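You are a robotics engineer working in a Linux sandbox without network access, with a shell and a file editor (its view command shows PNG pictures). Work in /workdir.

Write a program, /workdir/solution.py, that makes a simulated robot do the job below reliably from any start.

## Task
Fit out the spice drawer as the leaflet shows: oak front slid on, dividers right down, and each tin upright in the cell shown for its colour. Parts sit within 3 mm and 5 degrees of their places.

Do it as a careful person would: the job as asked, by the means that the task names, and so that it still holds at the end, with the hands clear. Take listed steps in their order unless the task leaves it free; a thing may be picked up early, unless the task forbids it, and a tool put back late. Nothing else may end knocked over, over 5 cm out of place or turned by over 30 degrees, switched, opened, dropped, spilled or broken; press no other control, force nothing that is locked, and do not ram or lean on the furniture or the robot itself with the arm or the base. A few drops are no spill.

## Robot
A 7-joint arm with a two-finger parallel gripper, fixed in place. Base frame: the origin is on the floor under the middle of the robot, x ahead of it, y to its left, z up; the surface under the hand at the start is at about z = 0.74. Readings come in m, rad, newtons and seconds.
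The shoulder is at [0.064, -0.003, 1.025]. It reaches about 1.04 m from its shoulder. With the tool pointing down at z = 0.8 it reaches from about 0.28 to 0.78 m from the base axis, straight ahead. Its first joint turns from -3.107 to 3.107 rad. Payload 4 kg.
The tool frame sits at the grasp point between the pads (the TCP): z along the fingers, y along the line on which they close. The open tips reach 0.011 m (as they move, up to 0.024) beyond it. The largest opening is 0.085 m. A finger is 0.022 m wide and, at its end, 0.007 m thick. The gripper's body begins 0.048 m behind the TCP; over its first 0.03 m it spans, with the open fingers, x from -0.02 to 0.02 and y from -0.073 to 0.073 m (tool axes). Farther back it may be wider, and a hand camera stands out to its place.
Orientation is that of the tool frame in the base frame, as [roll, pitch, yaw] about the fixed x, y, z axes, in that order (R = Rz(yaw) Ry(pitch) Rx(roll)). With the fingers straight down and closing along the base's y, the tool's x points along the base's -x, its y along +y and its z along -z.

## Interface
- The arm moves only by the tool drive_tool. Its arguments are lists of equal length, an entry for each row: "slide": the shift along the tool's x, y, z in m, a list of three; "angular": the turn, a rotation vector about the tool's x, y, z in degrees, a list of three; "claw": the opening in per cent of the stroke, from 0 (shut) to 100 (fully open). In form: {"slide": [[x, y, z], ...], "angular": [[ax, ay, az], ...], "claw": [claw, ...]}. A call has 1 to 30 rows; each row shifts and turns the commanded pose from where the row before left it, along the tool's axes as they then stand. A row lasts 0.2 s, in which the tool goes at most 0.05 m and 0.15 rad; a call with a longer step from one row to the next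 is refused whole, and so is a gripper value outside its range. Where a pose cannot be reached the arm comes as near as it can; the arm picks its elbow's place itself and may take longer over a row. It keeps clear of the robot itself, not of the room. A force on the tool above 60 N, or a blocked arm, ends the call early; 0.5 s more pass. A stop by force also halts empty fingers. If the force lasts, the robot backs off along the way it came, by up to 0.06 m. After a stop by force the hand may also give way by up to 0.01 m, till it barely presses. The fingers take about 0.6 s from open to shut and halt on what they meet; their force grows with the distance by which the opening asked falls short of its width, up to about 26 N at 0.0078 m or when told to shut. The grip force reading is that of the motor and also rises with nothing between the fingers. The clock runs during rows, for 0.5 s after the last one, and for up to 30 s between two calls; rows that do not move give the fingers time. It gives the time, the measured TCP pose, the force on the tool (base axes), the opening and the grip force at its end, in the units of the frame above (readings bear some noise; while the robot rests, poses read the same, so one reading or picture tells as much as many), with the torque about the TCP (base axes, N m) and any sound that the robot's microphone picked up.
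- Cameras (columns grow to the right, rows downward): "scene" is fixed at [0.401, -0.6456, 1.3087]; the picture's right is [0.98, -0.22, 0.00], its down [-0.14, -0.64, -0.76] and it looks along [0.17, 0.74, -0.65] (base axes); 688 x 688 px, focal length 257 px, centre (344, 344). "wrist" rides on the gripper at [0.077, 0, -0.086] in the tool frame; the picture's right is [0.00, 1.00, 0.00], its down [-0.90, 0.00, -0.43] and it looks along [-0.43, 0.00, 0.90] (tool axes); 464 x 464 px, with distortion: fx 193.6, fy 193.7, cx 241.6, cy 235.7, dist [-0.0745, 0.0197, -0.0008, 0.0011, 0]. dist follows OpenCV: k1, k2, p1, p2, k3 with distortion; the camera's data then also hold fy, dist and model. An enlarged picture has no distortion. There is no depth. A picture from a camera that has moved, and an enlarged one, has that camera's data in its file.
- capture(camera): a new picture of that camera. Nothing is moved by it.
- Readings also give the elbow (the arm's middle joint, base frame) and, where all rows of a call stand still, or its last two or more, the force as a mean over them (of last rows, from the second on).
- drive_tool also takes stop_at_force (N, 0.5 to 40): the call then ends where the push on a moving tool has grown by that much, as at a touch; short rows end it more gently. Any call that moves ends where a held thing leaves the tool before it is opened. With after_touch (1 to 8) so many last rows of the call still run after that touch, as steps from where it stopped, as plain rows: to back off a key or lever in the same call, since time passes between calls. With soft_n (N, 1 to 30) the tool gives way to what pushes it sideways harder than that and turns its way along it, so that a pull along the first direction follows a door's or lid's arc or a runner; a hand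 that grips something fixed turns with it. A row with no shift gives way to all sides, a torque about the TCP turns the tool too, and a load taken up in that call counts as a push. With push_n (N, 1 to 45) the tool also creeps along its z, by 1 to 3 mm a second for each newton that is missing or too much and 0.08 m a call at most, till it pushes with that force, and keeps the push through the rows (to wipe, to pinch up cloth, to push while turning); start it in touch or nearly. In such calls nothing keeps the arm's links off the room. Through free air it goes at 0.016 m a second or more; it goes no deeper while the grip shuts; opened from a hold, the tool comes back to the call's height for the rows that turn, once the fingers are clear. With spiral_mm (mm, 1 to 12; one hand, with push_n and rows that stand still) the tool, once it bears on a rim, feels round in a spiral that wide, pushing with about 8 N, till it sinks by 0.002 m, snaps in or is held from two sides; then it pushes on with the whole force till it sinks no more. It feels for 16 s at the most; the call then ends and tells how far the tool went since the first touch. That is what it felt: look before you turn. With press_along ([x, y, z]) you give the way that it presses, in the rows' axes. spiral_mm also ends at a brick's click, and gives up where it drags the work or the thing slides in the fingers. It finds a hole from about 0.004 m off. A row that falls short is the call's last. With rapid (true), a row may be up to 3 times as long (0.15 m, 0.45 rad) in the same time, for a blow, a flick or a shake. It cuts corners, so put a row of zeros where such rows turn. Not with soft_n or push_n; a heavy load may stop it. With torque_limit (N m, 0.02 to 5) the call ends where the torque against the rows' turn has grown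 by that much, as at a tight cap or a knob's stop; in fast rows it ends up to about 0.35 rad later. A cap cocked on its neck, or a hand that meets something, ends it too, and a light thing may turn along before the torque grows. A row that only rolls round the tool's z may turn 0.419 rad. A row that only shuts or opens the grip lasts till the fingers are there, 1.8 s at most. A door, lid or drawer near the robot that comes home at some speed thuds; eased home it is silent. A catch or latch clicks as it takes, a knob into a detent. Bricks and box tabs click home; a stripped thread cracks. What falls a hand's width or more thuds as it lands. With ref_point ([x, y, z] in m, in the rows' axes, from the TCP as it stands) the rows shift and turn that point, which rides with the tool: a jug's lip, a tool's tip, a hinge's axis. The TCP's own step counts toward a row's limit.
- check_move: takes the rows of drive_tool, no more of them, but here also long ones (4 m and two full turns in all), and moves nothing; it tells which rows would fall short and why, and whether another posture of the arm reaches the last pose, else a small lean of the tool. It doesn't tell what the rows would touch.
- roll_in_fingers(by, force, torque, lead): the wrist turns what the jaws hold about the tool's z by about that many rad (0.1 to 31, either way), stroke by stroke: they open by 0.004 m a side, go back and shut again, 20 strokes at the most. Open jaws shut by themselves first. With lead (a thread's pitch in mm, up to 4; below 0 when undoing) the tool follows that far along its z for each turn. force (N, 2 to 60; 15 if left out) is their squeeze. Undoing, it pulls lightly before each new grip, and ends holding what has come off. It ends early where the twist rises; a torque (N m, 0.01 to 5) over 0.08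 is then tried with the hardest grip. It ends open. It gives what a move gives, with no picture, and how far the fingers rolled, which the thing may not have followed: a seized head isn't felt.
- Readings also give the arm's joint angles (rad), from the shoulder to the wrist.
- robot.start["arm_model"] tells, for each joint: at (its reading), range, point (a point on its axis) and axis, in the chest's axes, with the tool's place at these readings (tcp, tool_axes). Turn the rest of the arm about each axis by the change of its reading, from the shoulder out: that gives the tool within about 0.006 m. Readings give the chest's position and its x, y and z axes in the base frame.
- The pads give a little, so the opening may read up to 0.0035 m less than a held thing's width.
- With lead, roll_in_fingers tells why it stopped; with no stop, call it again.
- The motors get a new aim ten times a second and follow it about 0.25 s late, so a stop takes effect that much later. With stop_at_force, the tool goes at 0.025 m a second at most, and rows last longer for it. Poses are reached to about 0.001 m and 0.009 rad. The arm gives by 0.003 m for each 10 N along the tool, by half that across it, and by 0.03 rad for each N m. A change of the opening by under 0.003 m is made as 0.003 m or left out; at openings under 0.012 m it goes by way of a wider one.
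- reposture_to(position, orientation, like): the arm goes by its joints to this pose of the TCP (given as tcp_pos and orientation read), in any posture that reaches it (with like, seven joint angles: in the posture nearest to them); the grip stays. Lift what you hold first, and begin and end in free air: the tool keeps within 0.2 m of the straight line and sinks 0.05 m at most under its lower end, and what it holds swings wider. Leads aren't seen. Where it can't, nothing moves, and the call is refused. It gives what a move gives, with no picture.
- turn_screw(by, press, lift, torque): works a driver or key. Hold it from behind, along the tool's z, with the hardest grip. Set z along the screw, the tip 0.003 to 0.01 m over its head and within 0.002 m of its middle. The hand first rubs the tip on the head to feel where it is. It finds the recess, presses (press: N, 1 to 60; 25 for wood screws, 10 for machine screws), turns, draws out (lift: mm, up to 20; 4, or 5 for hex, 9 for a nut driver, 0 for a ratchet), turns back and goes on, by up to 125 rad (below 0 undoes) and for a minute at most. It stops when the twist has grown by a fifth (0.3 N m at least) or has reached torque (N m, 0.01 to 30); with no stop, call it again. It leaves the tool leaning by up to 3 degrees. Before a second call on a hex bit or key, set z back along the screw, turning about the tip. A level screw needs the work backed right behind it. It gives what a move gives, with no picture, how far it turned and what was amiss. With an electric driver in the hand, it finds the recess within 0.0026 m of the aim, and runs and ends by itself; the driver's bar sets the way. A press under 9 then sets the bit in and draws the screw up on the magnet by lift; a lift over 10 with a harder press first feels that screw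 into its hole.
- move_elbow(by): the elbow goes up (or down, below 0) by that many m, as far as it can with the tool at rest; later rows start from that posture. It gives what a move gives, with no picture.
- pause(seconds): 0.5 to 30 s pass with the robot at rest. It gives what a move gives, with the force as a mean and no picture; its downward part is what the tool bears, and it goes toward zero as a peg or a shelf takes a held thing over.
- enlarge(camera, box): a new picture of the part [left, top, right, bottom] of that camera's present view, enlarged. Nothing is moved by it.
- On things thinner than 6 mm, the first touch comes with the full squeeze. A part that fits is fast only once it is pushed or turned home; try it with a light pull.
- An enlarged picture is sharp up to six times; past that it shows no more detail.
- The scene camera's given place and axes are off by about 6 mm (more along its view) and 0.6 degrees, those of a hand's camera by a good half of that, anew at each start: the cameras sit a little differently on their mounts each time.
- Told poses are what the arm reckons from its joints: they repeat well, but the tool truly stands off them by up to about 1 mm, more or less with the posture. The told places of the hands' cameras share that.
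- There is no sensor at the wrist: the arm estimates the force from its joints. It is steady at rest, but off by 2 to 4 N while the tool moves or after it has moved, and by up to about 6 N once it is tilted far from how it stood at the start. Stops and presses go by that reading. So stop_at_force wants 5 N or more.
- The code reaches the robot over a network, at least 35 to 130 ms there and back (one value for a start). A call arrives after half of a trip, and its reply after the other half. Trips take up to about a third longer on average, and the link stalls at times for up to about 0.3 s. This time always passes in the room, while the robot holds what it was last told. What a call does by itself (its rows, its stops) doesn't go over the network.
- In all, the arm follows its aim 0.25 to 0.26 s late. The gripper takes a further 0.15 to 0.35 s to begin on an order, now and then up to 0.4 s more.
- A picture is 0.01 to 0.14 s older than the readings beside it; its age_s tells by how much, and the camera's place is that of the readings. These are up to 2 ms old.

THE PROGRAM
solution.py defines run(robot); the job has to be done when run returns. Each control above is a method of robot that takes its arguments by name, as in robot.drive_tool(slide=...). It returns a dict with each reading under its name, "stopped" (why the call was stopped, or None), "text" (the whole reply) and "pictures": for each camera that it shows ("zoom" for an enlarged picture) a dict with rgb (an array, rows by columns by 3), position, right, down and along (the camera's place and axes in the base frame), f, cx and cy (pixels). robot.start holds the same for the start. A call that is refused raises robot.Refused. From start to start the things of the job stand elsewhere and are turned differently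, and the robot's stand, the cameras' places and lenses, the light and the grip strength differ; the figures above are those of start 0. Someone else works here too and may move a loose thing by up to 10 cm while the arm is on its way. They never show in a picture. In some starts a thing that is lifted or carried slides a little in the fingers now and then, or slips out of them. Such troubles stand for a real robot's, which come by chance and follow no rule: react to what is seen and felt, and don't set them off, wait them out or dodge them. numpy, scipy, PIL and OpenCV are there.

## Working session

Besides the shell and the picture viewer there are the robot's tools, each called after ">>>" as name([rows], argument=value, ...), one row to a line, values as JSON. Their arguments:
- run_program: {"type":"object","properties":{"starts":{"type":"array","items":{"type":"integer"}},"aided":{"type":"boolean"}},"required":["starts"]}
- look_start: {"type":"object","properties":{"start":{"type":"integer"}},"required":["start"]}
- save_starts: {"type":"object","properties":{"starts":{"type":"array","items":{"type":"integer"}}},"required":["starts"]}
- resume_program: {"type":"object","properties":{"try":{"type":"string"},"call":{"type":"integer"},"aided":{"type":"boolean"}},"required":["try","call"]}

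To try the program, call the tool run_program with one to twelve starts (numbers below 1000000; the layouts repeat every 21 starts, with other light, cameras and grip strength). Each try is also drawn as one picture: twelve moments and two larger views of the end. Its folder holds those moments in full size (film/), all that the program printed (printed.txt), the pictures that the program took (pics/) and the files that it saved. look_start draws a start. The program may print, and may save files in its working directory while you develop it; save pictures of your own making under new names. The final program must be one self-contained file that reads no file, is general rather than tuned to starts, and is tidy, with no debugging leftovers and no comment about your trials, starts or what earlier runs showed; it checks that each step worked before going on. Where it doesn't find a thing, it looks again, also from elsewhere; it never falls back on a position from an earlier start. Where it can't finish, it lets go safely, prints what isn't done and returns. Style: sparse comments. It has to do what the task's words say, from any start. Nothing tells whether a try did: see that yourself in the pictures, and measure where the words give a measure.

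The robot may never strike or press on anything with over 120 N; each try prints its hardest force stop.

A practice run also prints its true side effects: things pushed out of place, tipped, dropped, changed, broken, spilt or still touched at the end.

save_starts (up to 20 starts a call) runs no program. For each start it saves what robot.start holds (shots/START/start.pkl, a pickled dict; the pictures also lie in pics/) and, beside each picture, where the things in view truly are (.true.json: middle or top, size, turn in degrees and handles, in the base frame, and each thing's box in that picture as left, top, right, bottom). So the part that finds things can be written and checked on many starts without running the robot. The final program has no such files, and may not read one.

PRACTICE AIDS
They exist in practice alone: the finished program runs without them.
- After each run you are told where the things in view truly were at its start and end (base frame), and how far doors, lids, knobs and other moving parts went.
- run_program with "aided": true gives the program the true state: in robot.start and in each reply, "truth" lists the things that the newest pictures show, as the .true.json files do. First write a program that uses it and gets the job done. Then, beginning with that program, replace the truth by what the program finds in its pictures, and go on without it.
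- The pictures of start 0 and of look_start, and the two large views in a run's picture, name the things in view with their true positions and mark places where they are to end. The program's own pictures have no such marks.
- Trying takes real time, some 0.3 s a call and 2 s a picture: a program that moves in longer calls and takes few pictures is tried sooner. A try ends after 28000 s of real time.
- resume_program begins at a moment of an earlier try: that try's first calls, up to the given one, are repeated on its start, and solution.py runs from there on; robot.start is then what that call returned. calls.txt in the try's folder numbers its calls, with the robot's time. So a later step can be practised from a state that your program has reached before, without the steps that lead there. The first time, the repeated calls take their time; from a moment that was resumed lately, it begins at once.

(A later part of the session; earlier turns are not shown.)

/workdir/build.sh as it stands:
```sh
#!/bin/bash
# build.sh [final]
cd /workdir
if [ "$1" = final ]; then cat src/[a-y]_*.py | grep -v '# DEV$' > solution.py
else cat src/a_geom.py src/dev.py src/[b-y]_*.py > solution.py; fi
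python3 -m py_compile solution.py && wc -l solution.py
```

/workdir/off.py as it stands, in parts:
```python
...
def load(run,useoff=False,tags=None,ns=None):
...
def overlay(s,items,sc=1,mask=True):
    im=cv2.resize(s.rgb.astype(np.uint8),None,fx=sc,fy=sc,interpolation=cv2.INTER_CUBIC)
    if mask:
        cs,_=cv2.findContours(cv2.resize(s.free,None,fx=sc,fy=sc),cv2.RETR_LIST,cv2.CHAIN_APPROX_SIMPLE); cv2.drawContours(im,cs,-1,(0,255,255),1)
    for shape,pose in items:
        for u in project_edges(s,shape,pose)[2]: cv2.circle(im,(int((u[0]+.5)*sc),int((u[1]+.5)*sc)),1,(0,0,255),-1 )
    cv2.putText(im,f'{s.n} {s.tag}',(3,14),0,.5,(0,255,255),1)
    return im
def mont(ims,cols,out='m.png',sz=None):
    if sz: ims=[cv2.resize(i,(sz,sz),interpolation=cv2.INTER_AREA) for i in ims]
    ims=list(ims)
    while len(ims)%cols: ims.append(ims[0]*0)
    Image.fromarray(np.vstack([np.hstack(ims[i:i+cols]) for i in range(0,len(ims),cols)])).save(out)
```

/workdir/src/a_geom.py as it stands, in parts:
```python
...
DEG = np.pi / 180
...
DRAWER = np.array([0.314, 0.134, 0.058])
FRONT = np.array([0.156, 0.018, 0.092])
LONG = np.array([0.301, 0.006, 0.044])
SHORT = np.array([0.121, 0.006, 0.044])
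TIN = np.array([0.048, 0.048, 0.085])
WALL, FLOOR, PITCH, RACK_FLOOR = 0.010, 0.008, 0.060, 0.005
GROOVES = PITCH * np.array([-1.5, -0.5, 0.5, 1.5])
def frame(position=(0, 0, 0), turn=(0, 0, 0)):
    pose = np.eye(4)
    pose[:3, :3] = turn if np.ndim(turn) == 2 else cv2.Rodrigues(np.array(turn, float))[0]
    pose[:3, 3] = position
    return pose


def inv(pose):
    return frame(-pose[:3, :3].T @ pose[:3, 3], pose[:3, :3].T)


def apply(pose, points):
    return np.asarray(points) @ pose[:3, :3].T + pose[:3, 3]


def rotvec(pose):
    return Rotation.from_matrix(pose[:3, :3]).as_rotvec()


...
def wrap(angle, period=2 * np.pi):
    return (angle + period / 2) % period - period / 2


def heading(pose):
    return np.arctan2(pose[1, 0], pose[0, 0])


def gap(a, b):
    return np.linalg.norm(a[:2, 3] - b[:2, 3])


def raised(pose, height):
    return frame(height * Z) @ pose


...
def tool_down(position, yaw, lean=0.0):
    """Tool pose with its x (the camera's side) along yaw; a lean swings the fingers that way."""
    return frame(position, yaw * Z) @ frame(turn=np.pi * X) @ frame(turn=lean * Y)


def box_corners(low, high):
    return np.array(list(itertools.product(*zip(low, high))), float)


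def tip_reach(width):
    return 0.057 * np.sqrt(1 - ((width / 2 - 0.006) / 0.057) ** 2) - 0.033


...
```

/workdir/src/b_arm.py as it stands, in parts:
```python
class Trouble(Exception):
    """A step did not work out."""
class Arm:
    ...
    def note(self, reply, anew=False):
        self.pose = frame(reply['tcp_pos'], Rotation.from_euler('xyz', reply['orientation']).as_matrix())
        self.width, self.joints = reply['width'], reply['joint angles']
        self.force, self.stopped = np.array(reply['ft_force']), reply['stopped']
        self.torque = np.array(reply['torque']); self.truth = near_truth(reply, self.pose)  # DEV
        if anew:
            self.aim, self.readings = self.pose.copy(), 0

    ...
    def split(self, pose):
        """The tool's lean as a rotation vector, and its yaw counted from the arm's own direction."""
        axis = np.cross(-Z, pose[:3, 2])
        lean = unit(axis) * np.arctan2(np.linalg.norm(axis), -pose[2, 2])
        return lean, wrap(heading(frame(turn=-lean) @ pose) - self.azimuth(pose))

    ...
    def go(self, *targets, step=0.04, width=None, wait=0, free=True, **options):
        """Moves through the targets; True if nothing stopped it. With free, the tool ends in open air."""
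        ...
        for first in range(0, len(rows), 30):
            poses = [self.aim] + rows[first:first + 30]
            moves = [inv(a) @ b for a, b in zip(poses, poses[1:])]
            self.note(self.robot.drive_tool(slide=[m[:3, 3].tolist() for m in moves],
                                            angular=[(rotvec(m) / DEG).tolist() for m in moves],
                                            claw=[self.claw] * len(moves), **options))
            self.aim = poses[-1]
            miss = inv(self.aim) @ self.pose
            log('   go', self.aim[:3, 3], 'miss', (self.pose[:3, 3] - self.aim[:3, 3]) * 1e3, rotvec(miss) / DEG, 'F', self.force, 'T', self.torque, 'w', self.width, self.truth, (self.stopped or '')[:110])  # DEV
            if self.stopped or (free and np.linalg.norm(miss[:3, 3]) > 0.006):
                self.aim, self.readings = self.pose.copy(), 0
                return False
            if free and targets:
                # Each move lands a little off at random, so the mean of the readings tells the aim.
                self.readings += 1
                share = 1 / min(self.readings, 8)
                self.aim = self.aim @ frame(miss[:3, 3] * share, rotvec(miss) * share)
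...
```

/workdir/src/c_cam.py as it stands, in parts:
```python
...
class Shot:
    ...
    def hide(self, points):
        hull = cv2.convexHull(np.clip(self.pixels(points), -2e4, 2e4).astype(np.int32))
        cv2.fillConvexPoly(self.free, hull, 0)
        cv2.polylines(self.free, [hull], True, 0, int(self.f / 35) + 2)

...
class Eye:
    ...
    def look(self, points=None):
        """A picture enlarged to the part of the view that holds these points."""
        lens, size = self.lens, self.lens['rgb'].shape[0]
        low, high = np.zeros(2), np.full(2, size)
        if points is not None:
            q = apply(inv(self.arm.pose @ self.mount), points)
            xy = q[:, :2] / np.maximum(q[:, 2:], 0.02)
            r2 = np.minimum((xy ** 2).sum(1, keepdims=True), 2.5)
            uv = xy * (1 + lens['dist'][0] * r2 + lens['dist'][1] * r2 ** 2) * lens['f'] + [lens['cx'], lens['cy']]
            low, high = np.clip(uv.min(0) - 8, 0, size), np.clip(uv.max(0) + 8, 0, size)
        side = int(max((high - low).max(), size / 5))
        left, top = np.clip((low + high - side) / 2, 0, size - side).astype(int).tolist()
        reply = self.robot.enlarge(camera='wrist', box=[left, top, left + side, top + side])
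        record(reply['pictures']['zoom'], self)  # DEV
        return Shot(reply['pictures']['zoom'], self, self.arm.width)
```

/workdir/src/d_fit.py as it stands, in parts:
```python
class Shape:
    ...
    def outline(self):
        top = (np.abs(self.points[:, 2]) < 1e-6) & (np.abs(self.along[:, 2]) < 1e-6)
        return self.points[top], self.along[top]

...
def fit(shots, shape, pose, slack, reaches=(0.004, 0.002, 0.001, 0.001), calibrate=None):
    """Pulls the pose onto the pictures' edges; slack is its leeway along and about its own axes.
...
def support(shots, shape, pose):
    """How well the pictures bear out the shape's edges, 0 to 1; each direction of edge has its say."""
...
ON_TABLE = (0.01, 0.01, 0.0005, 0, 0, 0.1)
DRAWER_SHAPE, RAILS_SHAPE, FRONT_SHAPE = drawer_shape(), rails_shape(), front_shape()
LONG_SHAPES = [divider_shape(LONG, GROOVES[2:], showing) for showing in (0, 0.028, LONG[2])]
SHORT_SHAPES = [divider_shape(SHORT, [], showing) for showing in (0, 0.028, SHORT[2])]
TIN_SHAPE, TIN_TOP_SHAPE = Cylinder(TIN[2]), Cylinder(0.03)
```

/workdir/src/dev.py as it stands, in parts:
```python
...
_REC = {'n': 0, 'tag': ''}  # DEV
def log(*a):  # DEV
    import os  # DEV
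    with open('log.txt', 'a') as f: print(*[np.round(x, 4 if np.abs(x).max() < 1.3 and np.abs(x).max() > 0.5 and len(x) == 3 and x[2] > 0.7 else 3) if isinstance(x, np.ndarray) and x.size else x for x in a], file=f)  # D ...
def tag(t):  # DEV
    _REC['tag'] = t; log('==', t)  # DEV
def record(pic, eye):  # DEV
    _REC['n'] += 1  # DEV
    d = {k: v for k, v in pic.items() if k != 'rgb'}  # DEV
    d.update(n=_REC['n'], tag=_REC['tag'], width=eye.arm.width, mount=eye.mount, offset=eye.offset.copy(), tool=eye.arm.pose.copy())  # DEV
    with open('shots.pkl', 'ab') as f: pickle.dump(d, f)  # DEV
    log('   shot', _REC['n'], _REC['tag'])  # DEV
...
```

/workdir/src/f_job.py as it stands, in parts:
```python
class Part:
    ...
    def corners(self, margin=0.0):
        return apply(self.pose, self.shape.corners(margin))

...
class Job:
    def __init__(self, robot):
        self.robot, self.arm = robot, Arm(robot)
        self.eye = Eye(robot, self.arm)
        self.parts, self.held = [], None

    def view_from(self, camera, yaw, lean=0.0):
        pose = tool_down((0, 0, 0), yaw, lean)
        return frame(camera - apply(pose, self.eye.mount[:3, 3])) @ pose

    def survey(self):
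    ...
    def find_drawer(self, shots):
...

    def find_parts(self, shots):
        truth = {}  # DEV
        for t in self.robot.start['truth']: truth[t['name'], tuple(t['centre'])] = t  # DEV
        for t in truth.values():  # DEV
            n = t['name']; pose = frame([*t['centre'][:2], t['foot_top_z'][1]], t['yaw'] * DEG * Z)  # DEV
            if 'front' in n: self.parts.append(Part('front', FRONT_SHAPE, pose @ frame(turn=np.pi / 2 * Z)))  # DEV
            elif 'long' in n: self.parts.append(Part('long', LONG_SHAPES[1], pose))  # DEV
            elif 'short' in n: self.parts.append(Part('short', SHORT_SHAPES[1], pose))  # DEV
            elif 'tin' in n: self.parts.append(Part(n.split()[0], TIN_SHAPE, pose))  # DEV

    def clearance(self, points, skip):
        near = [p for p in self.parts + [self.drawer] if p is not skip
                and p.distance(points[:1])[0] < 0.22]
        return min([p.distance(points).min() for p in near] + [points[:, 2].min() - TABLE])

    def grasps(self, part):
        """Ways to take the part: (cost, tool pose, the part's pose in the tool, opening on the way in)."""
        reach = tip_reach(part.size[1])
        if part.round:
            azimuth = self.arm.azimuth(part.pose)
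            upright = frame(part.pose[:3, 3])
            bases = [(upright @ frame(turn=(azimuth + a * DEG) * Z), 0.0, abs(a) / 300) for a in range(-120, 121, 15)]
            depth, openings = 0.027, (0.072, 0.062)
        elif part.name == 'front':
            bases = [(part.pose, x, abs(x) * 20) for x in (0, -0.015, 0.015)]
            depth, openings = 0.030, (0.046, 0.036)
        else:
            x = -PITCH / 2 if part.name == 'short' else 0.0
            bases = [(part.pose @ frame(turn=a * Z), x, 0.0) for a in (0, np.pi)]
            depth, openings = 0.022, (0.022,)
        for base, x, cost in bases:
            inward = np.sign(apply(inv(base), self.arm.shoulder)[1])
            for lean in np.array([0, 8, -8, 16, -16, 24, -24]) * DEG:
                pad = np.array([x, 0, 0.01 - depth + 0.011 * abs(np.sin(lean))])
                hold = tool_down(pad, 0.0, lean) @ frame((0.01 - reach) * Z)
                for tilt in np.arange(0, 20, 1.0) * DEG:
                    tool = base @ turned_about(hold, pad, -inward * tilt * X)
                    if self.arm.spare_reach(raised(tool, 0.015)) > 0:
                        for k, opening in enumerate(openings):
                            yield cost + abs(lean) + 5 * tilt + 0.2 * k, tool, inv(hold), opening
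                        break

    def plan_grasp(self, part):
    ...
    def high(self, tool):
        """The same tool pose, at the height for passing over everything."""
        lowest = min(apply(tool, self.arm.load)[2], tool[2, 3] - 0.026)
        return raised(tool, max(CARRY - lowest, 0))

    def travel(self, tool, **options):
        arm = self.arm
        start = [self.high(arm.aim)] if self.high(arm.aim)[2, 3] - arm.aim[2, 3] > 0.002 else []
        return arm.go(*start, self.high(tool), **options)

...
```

```bash
cd /workdir && c(){ sed -E 's/ +/ /g; s/T \[[^]]*\]//' | cut -c1-230; }; grep -A10 -m1 "^grasp long" runs/012_start0/log.txt | c; echo; grep -A11 -m1 "^grasp short" runs/012_start3/log.txt | c; echo;  grep -B3 -A9 -m1 "mode weave" runs/012_start3/log.txt | c; echo; grep -A26 -m1 "held short" runs/012_start0/log.txt | c
```

```text
grasp long 0.08726646259971647 [ 0.7848 -0.006 0.7909] yaw -85.0 lean [ 0.087 -0.996 0. ] (0.022, np.float64(0.01467511020377295))
 go [ 0.7848 -0.006 0.874 ] miss [ 0.042 0.321 -0.1 ] [-0.275 0.354 0.18 ] F [ 0.8 1.3 -1. ]  w 0.06 
== pre long
 shot 13 pre long
pre [ 0.7855 -0.0069 0.789 ] moved [ 0.52 -0.882 0.02 ] -0.4526564869396301 support 0.560010717577878
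grasp long 0.08726646259971647 [ 0.7853 -0.0069 0.7909] yaw -85.45265648693963 lean [ 0.079 -0.997 0. ] (0.022, np.float64(0.015372889830267087))
 go [ 0.7853 -0.0069 0.874 ] miss [ 0.322 1.401 -0.3 ] [-0.084 -0.242 -0.36 ] F [ 1.1 0.6 -0.3]  w 0.022 
 go [ 0.7853 -0.0069 0.7909] miss [0.122 1.301 0.261] [ 0.123 -0.112 0.149] F [ 0.5 1.2 -2. ]  w 0.022 <long [ 0.4 0.9 24.2] h44 t0> 
 go [ 0.7853 -0.0067 0.791 ] miss [-0.193 0.538 0.028] [ 0.107 -0.1 0.016] F [-0.1 1.5 -1.4]  w 0.0061 <long [-0.1 -0.4 24. ] h44 t1> 
 go [ 0.7853 -0.0067 0.811 ] miss [0.5066 0.3383 1.1282] [ 0.107 -0.155 0.132] F [-1.3 0.4 9.4]  w 0.0023 <long [-1.3 1.6 45.1] h44 t2> 
 go [ 0.7835 -0.0067 0.8938] miss [ 2.048 0.378 -70.44 ] [-2.104 -0.285 0.122] F [ 0.4 -0.9 -0.8]  w 0.0 stopped in row 1: the held thing left the tool; the commanded pose is now the measured one

grasp short 0.0 [0.6871 0.0049 0.7909] yaw -94.0 lean [ 0. 0. -0.] (0.022, np.float64(0.015046946857361524))
 go [0.6871 0.0049 0.874 ] miss [-0.493 -1.327 0. ] [-0.321 0.172 0.08 ] F [-0.4 1. 1.4]  w 0.0601 
== pre short
 shot 26 pre short
pre [ 0.6856 -0.0256 0.789 ] moved [ 0.598 -0.574 0.049] 0.21369788822358235 support 0.8159222067230454
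grasp short 0.0 [0.6876 0.0044 0.791 ] yaw -93.78630211177642 lean [ 0. -0. 0.] (0.022, np.float64(0.014477674758568652))
 go [0.6876 0.0044 0.874 ] miss [ 0.321 -0.86 0.6 ] [-0.091 0.057 -0.165] F [-0.6 0.3 1.7]  w 0.022 
 go [0.6876 0.0044 0.791 ] miss [ 0.221 -1.06 0.13 ] [-0.206 0.058 -0.165] F [0.5 1.7 0.7]  w 0.022 <short [28.4 0.9 24.1] h44 t0> 
 go [0.6876 0.0042 0.791 ] miss [ 0.193 -0.928 0.314] [-0.065 0.05 -0.144] F [0.5 1.7 0.7]  w 0.006 <short [28.3 -0. 24.3] h44 t0> 
 go [0.6876 0.0042 0.811 ] miss [-0.107 -1.128 0.214] [-0.065 0.05 -0.144] F [ 1.2 -0.3 0.2]  w 0.006 <short [28.2 0.7 24.2] h44 t0> 
 go [0.6876 0.0041 0.8939] miss [ 0.307 -0.287 -10.414] [ 0.068 0.044 -0.126] F [2.3 1.4 0.8]  w 0.0 stopped in row 5: the held thing left the tool; the commanded pose is now the measured one
 go [0.5378 0.0206 0.8939] miss [-0.798 -0.327 -0.321] [-0.034 0.115 -0.268] F [ 0.8 -0.5 0.2]  w 0.0 

hold [ 0.071 0.05 -0.276] [0. 0.041 0.032] 0.56
hold [ 0.998 0.015 -1.58 ] [-0. 1.348 0.07 ] 0.6
drawer now [-0.219 -0.016 -0. ] [ 0. 0. -0.007] 0.83
mode weave
 go [ 0.5678 -0.0096 0.8483] miss [ 0.38 -0.144 -0.085] [-0.091 0.134 -0.183] F [ 0.5 -0.1 1.3]  w 0.006 <long [-0.8 0.2 24.2] h45 t0> 
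 go [ 0.569 -0.0089 0.8418] miss [-0.22 -0.35 0.515] [-0.206 -0.038 -0.012] F [-0.3 -0.7 1.1]  w 0.006 <long [-0.2 -0.3 23.3] h45 t0> 
 go [ 0.5678 -0.0096 0.8363] miss [ 0.2797 -0.3444 0.7146] [ 0.024 -0.267 0.218] F [ 0.4 -1.4 1.2]  w 0.006 <long [-0.8 0.1 24. ] h55 t2> 
 go [ 0.5678 -0.0096 0.7923] miss [ 0.58 0.056 32.815] [-0.091 -0.267 0.103] F [1.2 0.1 1.6]  w 0.006 <long [-0.4 0.4 24.1] h80 t7> stopped in row 6: the force on the tool changed by as much as was asked; the commanded pose now li
lower left 29.8
TRIAL long weave True 29.8 <long [-0.4 0.4 24.1] h80 t7>
 go [ 0.5684 -0.0095 0.8753] miss [-0.8 -0.1 0.108] [0. 0.401 0.115] F [ 0. 1.2 -0.5]  w 0.006 <long [-0.7 -0.4 23.4] h78 t7> 
 go [ 0.5063 -0.0096 0.8753] miss [ 0.08 -0.137 0.015] [ 0.206 -0.153 -0.298] F [ 0.4 0.2 -0.1]  w 0.006 <long [-0.7 0.5 23.3] h79 t7> 
 go [ 0.5063 -0.0096 0.8313] miss [ 0.08 -0.537 11.815] [ 0.023 -0.038 -0.184] F [-0.8 0.6 1.5]  w 0.006 <long [-0.1 0.4 23.1] h44 t0> stopped in row 15: the force on the tool changed by as much as was asked; the commanded pose no

== held short
 shot 27 held short
hold [ 1.303 0.489 -0.657] [ 0. -0.028 0.08 ] 0.73
hold [ 1.42 0.609 -1.17 ] [-0. 0.26 0.028] 0.75
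drawer now [-0.588 -0.259 -0. ] [ 0. -0. -0.039] 0.76
mode plain
 go [ 0.5369 -0.0302 0.848 ] miss [ 0.551 -0.222 0.557] [-0.206 0.143 0.107] F [-0.3 -0.2 -0.5]  w 0.0061 <short [31.5 0.4 24.7] h44 t0> 
 go [ 0.5369 -0.0302 0.841 ] miss [0.1507 0.1785 1.1571] [-0.023 0.2 0.05 ] F [-1.6 0.3 2.9]  w 0.0061 <short [31.8 -0.1 24.3] h45 t0> 
 go [ 0.5369 -0.0302 0.836 ] miss [-0.349 0.078 1.757] [0.091 0.143 0.049] F [-3.4 0.3 3.2]  w 0.0061 <short [31.4 -0.1 22.9] h50 t3> 
 go [ 0.5369 -0.0302 0.792 ] miss [-0.249 0.078 34.557] [ 0.092 0.429 -0.065] F [-1.4 0.7 0.9]  w 0.0061 <short [31.2 -0.1 18.8] h64 t10> stopped in row 6: the force on the tool changed by as much as was asked; the commanded pose 
lower left 31.8
TRIAL short plain True 31.8 <short [31.2 -0.1 18.8] h64 t10>
 go [ 0.5367 -0.0301 0.8748] miss [ 0.8 -0.4 0.192] [ 0.115 -0.516 0.001] F [-1. 1. -1.6]  w 0.0061 <short [31.5 0.6 18.9] h62 t9> 
 go [ 0.5063 -0.0284 0.875 ] miss [ 0.195 0.339 -0.743] [0.205 0.258 0.347] F [0.2 0.5 0.3]  w 0.0061 <short [31.8 0.3 18.4] h63 t10> 
 go [ 0.5063 -0.0284 0.831 ] miss [ 0.995 -3.161 11.357] [0.321 0.029 0.233] F [0.4 1. 1.3]  w 0.0061 <short [31.4 0.3 22.4] h44 t0> stopped in row 15: the force on the tool changed by as much as was asked; the commanded pose now 
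level -2.6
 go [ 0.5063 -0.0284 0.8574] miss [0.309 0.137 0.182] [ 0.023 0.028 -0.168] F [0.8 2. 0.5]  w 0.0061 <short [31.7 -0.3 22.6] h44 t0> 
 go [ 0.5369 -0.0302 0.8544] miss [-0.048 -0.407 0.282] [-0.091 -0.087 0.164] F [ 0.7 0. -0.1]  w 0.0061 
== held short
 shot 28 held short
hold [-0.517 -0.115 -0.04 ] [-0. 0.003 -0.015] 0.28
hold [-0.493 -0.586 0.006] [ 0. 0.36 -0.146] 0.38
drawer now [0.269 1.708 0. ] [-0. -0. -0.235] 0.76
mode weave
 go [ 0.5393 -0.0302 0.8455] miss [-2.195 0.229 6.843] [-0.091 -0.261 0.23 ] F [-6.1 0.3 14.7]  w 0.0061 
 go [ 0.5386 -0.029 0.839 ] miss [ 2.706 -1.574 2.943] [ 0.435 0.598 -0.001] F [-2.6 0.6 17.9]  w 0.0061 <short [23.2 0.6 48.1] h96 t28> 
 go [ 0.5393 -0.0302 0.8335] miss [ 3.105 -0.271 4.243] [0.206 0.598 0. ] F [-3.2 1.2 18.9]  w 0.0061 <short [22.2 0.5 43.9] h96 t28> 
```

```bash
cd /workdir && python3 - <<'EOF'
from off import *
S,eye=load('runs/012_start0',True,ns=[27,28,29,30])
mont([overlay(s,[],1,False) for s in S],4)
EOF
```

```text
(no output)
```

View /workdir/m.png

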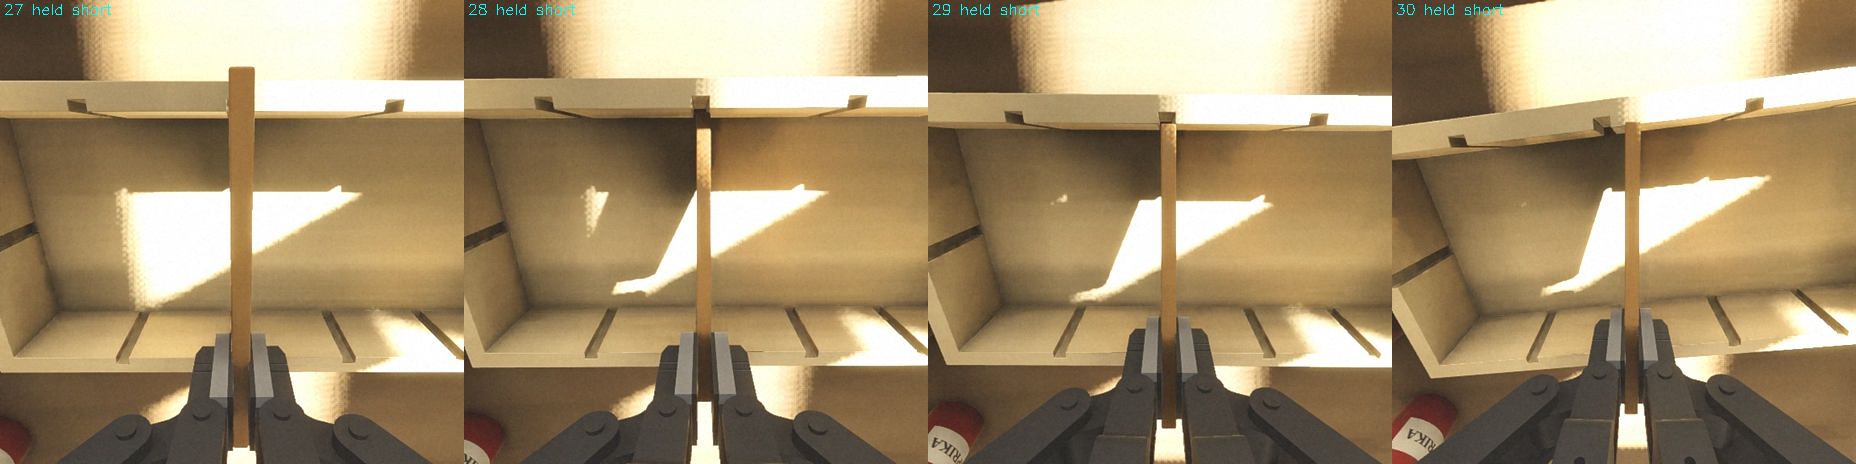

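```bash
cd /workdir && for s in 3; do grep -E "<long|mode|held" runs/012_start$s/log.txt | head -90 | sed -E 's/ +/ /g; s/T \[[^]]*\]//; s/miss \[[^]]*\] \[[^]]*\]//; s/stopped in.*/STOP/; s/w 0.006//' | grep -v TRIAL | sed -n '28,72p' | cut -c1-100; done
```

```text
== held long
 shot 16 held long
mode tilt
 go [ 0.5676 -0.0086 0.8527]  F [-0.3 -0.2 0.2]   <long [-0.8 -0.3 23. ] h54 t2> 
 go [ 0.5676 -0.0086 0.8447]  F [-0.8 -0.3 0.3]   <long [ 0.1 0.5 23.1] h52 t2> 
 go [ 0.5676 -0.0097 0.8387]  F [-0.5 1.8 0.6]   <long [-0.1 0.3 23.6] h45 t0> 
 go [ 0.5676 -0.0089 0.8362]  F [-0.4 2.1 0.9]   <long [-0. -0.4 23.5] h46 t0> 
 go [ 0.5676 -0.0089 0.8342]  F [0.1 1.9 1.3]   <long [ 0. -0.4 23.1] h46 t0> 
 go [ 0.5676 -0.0089 0.7902]  F [-1.3 0.5 2.3]   <long [-0.6 -0. 23.3] h44 t0> 
 go [ 0.5676 -0.0089 0.8711]  F [-0.2 1.2 -1.1]   <long [-0.6 0.5 22.8] h45 t0> 
 go [ 0.5676 -0.0089 0.8552]  F [-0.9 -0.3 0.3]   <long [-0.4 0.5 23.4] h45 t0> 
== held long
 shot 17 held long
mode plain
 go [ 0.5674 -0.0094 0.8463]  F [-0.5 1.2 0.4]   <long [ 0.2 -0.3 22.9] h45 t0> 
 go [ 0.5674 -0.0094 0.8393]  F [-0.3 1. -0.6]   <long [-0.2 0.6 23.1] h45 t0> 
 go [ 0.5674 -0.0094 0.8343]  F [ 0.7 0.5 -0.4]   <long [-0.1 0.4 22.9] h45 t0> 
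 go [ 0.5674 -0.0094 0.7903]  F [-0.3 0. 3.6]   <long [-0.7 -0.3 23.1] h44 t0> 
 go [ 0.5674 -0.0094 0.8715]  F [0. 0.7 1. ]   <long [-0.4 0.5 23.4] h44 t0> 
 go [ 0.5674 -0.0094 0.8553]  F [ 1. -0.4 0.8]   <long [-0.8 0.3 23. ] h44 t0> 
== held long
 shot 18 held long
mode weave
 go [ 0.5674 -0.0094 0.8464]  F [ 1.7 -0.2 0.4]   <long [-0.1 0.3 22.9] h44 t0> 
 go [ 0.5686 -0.0087 0.8399]  F [-1.2 -1.1 1. ]   <long [-0.6 0.1 23.3] h44 t0> 
 go [ 0.5674 -0.0094 0.8344]  F [ 2.3 -0.1 -0.2]   <long [-0.7 -0.1 23.2] h44 t0> 
 go [ 0.5674 -0.0094 0.7904]  F [-0.3 0.3 4.8]   <long [-0.9 -0.1 23. ] h44 t0> 
 go [ 0.5674 -0.0094 0.8719]  F [-0.5 0.3 0.1]   <long [-0.4 0.5 23.2] h44 t0> 
 go [ 0.5674 -0.0094 0.8554]  F [ 0.3 -1.1 0.4]   <long [-0.5 0.1 23.1] h44 t0> 
== held long
 shot 19 held long
mode tilt
 go [ 0.5678 -0.0087 0.853 ]  F [ 0. -0.9 0.2]   <long [-0.7 0. 22.9] h55 t2> 
 go [ 0.5678 -0.0087 0.845 ]  F [-0.1 -0.3 -0.3]   <long [-0.6 -0.2 25.5] h56 t2> 
 go [ 0.5678 -0.0098 0.839 ]  F [-0.7 1. -0.8]   <long [-0.2 -0.2 25.3] h46 t0> 
 go [ 0.5678 -0.0089 0.8365]  F [-0.5 1.4 -0.3]   <long [-0.3 -0.3 25.7] h45 t0> 
 go [ 0.5678 -0.0089 0.8345]  F [0.2 1.3 0.2]   <long [-0. -0.2 26. ] h45 t0> 
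 go [ 0.5678 -0.0089 0.7905]  F [-0.5 1.9 7.6]   <long [ 0.2 0.1 25.3] h44 t0> 
 go [ 0.5678 -0.0089 0.8696]  F [0.5 0. 0.5]   <long [-0.3 0.2 25.7] h45 t0> 
 go [ 0.5678 -0.0089 0.8555]  F [-0.5 1. -0.6]   <long [-0.8 -0.2 25.2] h45 t0> 
== held long
 shot 20 held long
mode plain
 go [ 0.5674 -0.0089 0.8467]  F [-1.2 0.4 -0.1]   <long [ 0.3 0.1 25.1] h45 t0> 
 go [ 0.5674 -0.0089 0.8397]  F [-0.5 1.5 0.9]   <long [-1. 0.5 25.7] h45 t0> 
```

```bash
cd /workdir && python3 - <<'EOF'
p='src/c_cam.py'; s=open(p).read()
s=s.replace("record(reply['pictures']['zoom'], self)  # DEV","record(reply, self)  # DEV")
open(p,'w').write(s)
p='src/dev.py'; s=open(p).read()
s=s.replace("""def record(pic, eye):  # DEV
""","""def record(reply, eye):  # DEV
    pic = reply['pictures']['zoom']; _REC.setdefault('truths', []).append(reply.get('truth') or [])  # DEV
""").replace("d.update(n=_REC['n'],","d.update(truth=reply.get('truth'), t=reply.get('t'), n=_REC['n'],")
open(p,'w').write(s)
p='src/b_arm.py'; s=open(p).read()
s=s.replace("log('   go', self.aim[:3, 3],","log('   go', round(self.t, 1), self.aim[:3, 3],").replace("self.torque = np.array(reply['torque']);","self.t = reply['t']; self.torque = np.array(reply['torque']);").replace("'T', self.torque, ","")
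open(p,'w').write(s)

p='src/f_job.py'; s=open(p).read()
a=s.index("    def find_parts"); b=s.index("    def clearance")
s=s[:a]+'''    def find_parts(self, shots):
        truth = {}  # DEV
        self.parts = [p for p in self.parts if p.placed]  # DEV
        for T in _REC['truths'][-12:]:  # DEV
            for t in T: truth[t['name'], tuple(np.round(t['centre'], 2))] = t  # DEV
        for t in truth.values():  # DEV
            n = t['name']; pose = frame([*t['centre'][:2], t['foot_top_z'][1]], t['yaw'] * DEG * Z)  # DEV
            if any(gap(p.pose, pose) < 0.015 for p in self.parts): continue  # DEV
            if t['tilt'] > 4 or (t['foot_top_z'][1] < 0.78): log('FALLEN', t); continue  # DEV
            if 'front' in n: self.parts.append(Part('front', FRONT_SHAPE, pose @ frame(turn=np.pi / 2 * Z)))  # DEV
            elif 'long' in n: self.parts.append(Part('long', LONG_SHAPES[1], pose))  # DEV
            elif 'short' in n: self.parts.append(Part('short', SHORT_SHAPES[1], pose))  # DEV
            elif 'tin' in n: self.parts.append(Part(n.split()[0], TIN_SHAPE, pose))  # DEV

'''+s[b:]
s=s.replace("""            x = -PITCH / 2 if part.name == 'short' else 0.0
            bases = [(part.pose @ frame(turn=a * Z), x, 0.0) for a in (0, np.pi)]
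            depth, openings = 0.022, (0.022,)""","""            bases = [(part.pose @ frame(turn=a * Z), 0.0, 0.0) for a in (0, np.pi)]
            depth, openings = (0.02 if part.name == 'short' else 0.027), (0.022,)""")
a=s.index("    def travel")
s=s[:a]+'''    def move(self, *tools, **options):
        """Moves the tool, and checks that what it holds is still there."""
        done = self.arm.go(*tools, **options)
        if self.part and (self.arm.width < self.part.size[1] - 0.0035 or 'left the tool' in (self.arm.stopped or '')):
            raise Trouble(f'the {self.part.name} slipped out of the fingers')
        return done

    def carry(self, *poses, **options):
        """Moves the held part through these poses of its own."""
        return self.move(*[pose @ inv(self.held) for pose in poses], **options)

    def travel(self, tool, **options):
        arm = self.arm
        start = [self.high(arm.aim)] if self.high(arm.aim)[2, 3] - arm.aim[2, 3] > 0.002 else []
        return self.move(*start, self.high(tool), **options)

    def pick(self, part):
        arm = self.arm
        tool, held, opening = self.plan_grasp(part)
        self.travel(tool, width=max(opening, 0.06))
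        tag('pre ' + part.name)  # DEV
        shot = self.eye.look(part.corners(0.03))
        pose = fit([shot], part.shape, part.pose, ON_TABLE)
        score = support([shot], part.shape, pose)
        log('pre', pose[:3, 3], 'moved', (pose[:3, 3] - part.pose[:3, 3]) * 1e3, round(wrap(heading(pose) - heading(part.pose)) / DEG, 2), 'support', round(score, 2))  # DEV
        if score < 0.25:
            raise Trouble(f'the {part.name} is no longer where it was')
        part.pose = pose
        tool, held, opening = self.plan_grasp(part)
        arm.go(self.high(tool), width=opening, wait=2)
        if not arm.go(raised(tool, 0.04), tool, stop_at_force=8):
            raise Trouble(f'something is in the way of the {part.name}')
        arm.go(width=0.0, wait=7, free=False)
        if not -0.0035 < arm.width - part.size[1] < 0.003:
            raise Trouble(f'the fingers missed the {part.name}')
        held[2, 3] += (inv(arm.pose) @ tool)[2, 3]
        self.part, self.held, arm.load = part, held, apply(held, -part.size[2] * Z)
        self.move(raised(arm.aim, 0.02), step=0.006)
        self.move(self.high(arm.aim), step=0.02)

    def measure_hold(self, shape, seat):
        """Looks at the held part over its seat, and at the drawer in the same picture."""
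        arm, eye = self.arm, self.eye
        top = apply(arm.pose @ self.held, shape.outline()[0])
        top = top[apply(inv(arm.pose), top)[:, 0] > -0.03]
        tag('held ' + self.part.name)  # DEV
        _REC['held'] = self.held.copy()  # DEV
        margin = 0.008 * arm.pose[:3, 0]
        shot = eye.look(np.vstack([top + margin, top, apply(seat, box_corners((-0.03, -0.07, 0), (0.03, 0.07, 0)))]))
        slack = (0.005, 0.0005, 0.0003, 0.002, 0.002, 0.005)
        pose = fit([shot], shape, shot.tool @ self.held, slack)
        d = inv(shot.tool @ self.held) @ pose; log('hold', d[:3, 3] * 1e3, rotvec(d) / DEG, round(support([shot], shape, pose), 2))  # DEV
        self.held = inv(shot.tool) @ pose
        shot.hide(apply(pose, shape.corners(0.001)))
        drawer = fit([shot], DRAWER_SHAPE, self.drawer.pose, (0.003, 0.003, 0, 0, 0, 0.01))
        d = inv(self.drawer.pose) @ drawer; log('drawer now', d[:3, 3] * 1e3, rotvec(d) / DEG, round(support([shot], DRAWER_SHAPE, drawer), 2))  # DEV
        self.drawer.pose = drawer

    def lower(self, pose, force, step=0.004):
        """Lowers the held part till it bears on something; gives how far above the pose that is."""
        self.carry(raised(pose, -0.003), step=step, stop_at_force=force, free=False)
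        left = (self.arm.pose @ self.held)[2, 3] - pose[2, 3]
        log('lower left', round(left * 1e3, 1))  # DEV
        return left

    def level(self, place):
        """Presses the held part onto something flat, which sets it straight in the fingers."""
        arm, size = self.arm, self.part.size
        if self.part.name == 'front':
            rest = self.drawer.pose @ frame(0.02 * X) @ place
        else:
            rests = [self.drawer.pose @ frame((0, side * (DRAWER[1] - WALL) / 2, size[2]), a * Z)
                     for side in (1, -1) for a in (0, np.pi)]
            rest = min(rests, key=lambda r: abs(arm.split(r @ inv(self.held))[1]) + np.linalg.norm(r[:2, 3]))
        self.travel(rest @ inv(self.held))
        left = self.lower(raised(rest, -0.008), 16) - 0.008
        self.held = inv(arm.pose) @ raised(arm.pose @ self.held, -left)
        log('level', round(left * 1e3, 1))  # DEV

    def weave_in(self, seat, entry):
        """Starts a part into its grooves, weaving about as it sinks so that both sides find their way."""
        rows = np.arange(1, 41)
        weave = np.c_[np.sin(rows * np.pi / 5), np.sin(rows * np.pi / 2)] * 0.0012
        poses = [seat @ frame((*xy, entry - depth)) for xy, depth in zip(weave, np.linspace(-0.0005, 0.005, 40))]
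        return self.carry(raised(seat, entry + 0.002), *poses, stop_at_force=14, free=False)

    def release(self, opening):
        arm = self.arm
        arm.go(width=opening, wait=6, free=False)
        self.part, self.held, arm.load = None, None, np.zeros(3)
        arm.go(raised(arm.aim, 0.035), step=0.012)

    def press(self, pose, yaw):
        """Pushes on the top of a part with the shut fingers; gives how far above its place it stays."""
        arm = self.arm
        tool = raised(tool_down(pose[:3, 3], yaw), tip_reach(0))
        arm.go(raised(tool, max(0.03, arm.aim[2, 3] - tool[2, 3])), width=0.0, wait=4)
        arm.go(raised(tool, -0.005), step=0.005, stop_at_force=10, free=False)
        left = arm.pose[2, 3] - tool[2, 3]
        log('press left', round(left * 1e3, 1))  # DEV
        arm.go(raised(tool, 0.04))
        return left

    def place(self, place, entry, shape, turns):
        arm, part = self.arm, self.part
        options = [place @ frame(turn=a * DEG * Z) for a in turns]
        place = min(options, key=lambda o: abs(arm.split(self.drawer.pose @ o @ inv(self.held))[1]))
        short_of = 0.023 if part.name == 'short' else 0.0
        for attempt in range(6):
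            seat = self.drawer.pose @ place
            self.travel(seat @ inv(self.held))
            self.carry(raised(seat, entry + 0.015), step=0.015)
            self.measure_hold(shape, seat)
            seat = self.drawer.pose @ place
            if part.round or self.weave_in(seat, entry):
                if self.lower(raised(seat, short_of + 0.003 * (short_of > 0)), 10) < (0.012 if not short_of else 0.0):
                    break
            log('RETRY', part.name)  # DEV
            self.move(self.high(arm.aim), step=0.01)
            if not part.round:
                self.level(place)
        else:
            raise Trouble(f'the {part.name} does not go in')
        self.release(part.size[1] + 0.014)
        if not part.round:
            self.press(seat, heading(arm.aim))
        part.pose, part.placed = seat, True
        arm.go(self.high(arm.aim))
        tag('after ' + part.name)  # DEV
        self.eye.look(part.corners(0.02))

    def run(self):
        shots = self.survey()
        self.find_drawer(shots)
        self.find_parts(shots)
        floor = FLOOR - DRAWER[2]
        steps = [('front', frame(((DRAWER[0] + FRONT[1]) / 2 + 0.0003, 0, FRONT[2] - DRAWER[2]), np.pi / 2 * Z), 0.055, FRONT_SHAPE, [0]),
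                 ('long', frame((0, 0, floor + LONG[2])), -floor, LONG_SHAPES[2], [0, 180])]
        steps += [('short', frame((x, 0, floor + SHORT[2])), -floor, SHORT_SHAPES[2], [90, -90]) for x in GROOVES]
        steps += [(name, frame(((x - 2) * PITCH, y * PITCH, floor + TIN[2])), 0.085, TIN_SHAPE, [45, 135, -45, -135])
                  for y, row in zip((0.5, -0.5), PLAN) for x, name in enumerate(row)]
        for name, *how in steps:
            for attempt in range(3):
                try:
                    parts = [p for p in self.parts if p.name == name and not p.placed]
                    if not parts:
                        log('MISSING', name)  # DEV
                        break
                    self.pick(parts[0])
                    self.place(*how)
                    break
                except Trouble as trouble:
                    log('TROUBLE', round(self.arm.t, 1), trouble)  # DEV
                    self.release(0.07)
                    self.arm.go(raised(self.arm.aim, 0.1))
                    self.find_parts(self.survey() + [_REC['truths'].__setitem__(slice(0, -8), [])][:0])
        self.arm.go(self.high(self.arm.aim), self.view_from(apply(self.drawer.pose, [0, 0.03, 0.28]), 0, 15 * DEG))
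        tag('end')  # DEV
        self.eye.look(self.drawer.corners(0.04))


PLAN = (('cinnamon', 'paprika', 'turmeric', 'thyme', 'cloves'), ('ginger', 'poppy', 'mace', 'nutmeg', 'juniper'))


def run(robot):
    try:
        Job(robot).run()
    except Trouble as trouble:
        print('Not done:', trouble)
'''
s=s.replace("self.parts, self.held = [], None","self.parts, self.part, self.held = [], None, None")
open(p,'w').write(s)
p='src/dev.py'; s=open(p).read()
s=s.replace("d.update(truth=","d.update(held=_REC.get('held'), truth=")
open(p,'w').write(s)
EOF
./build.sh
```

```text
869 solution.py
```

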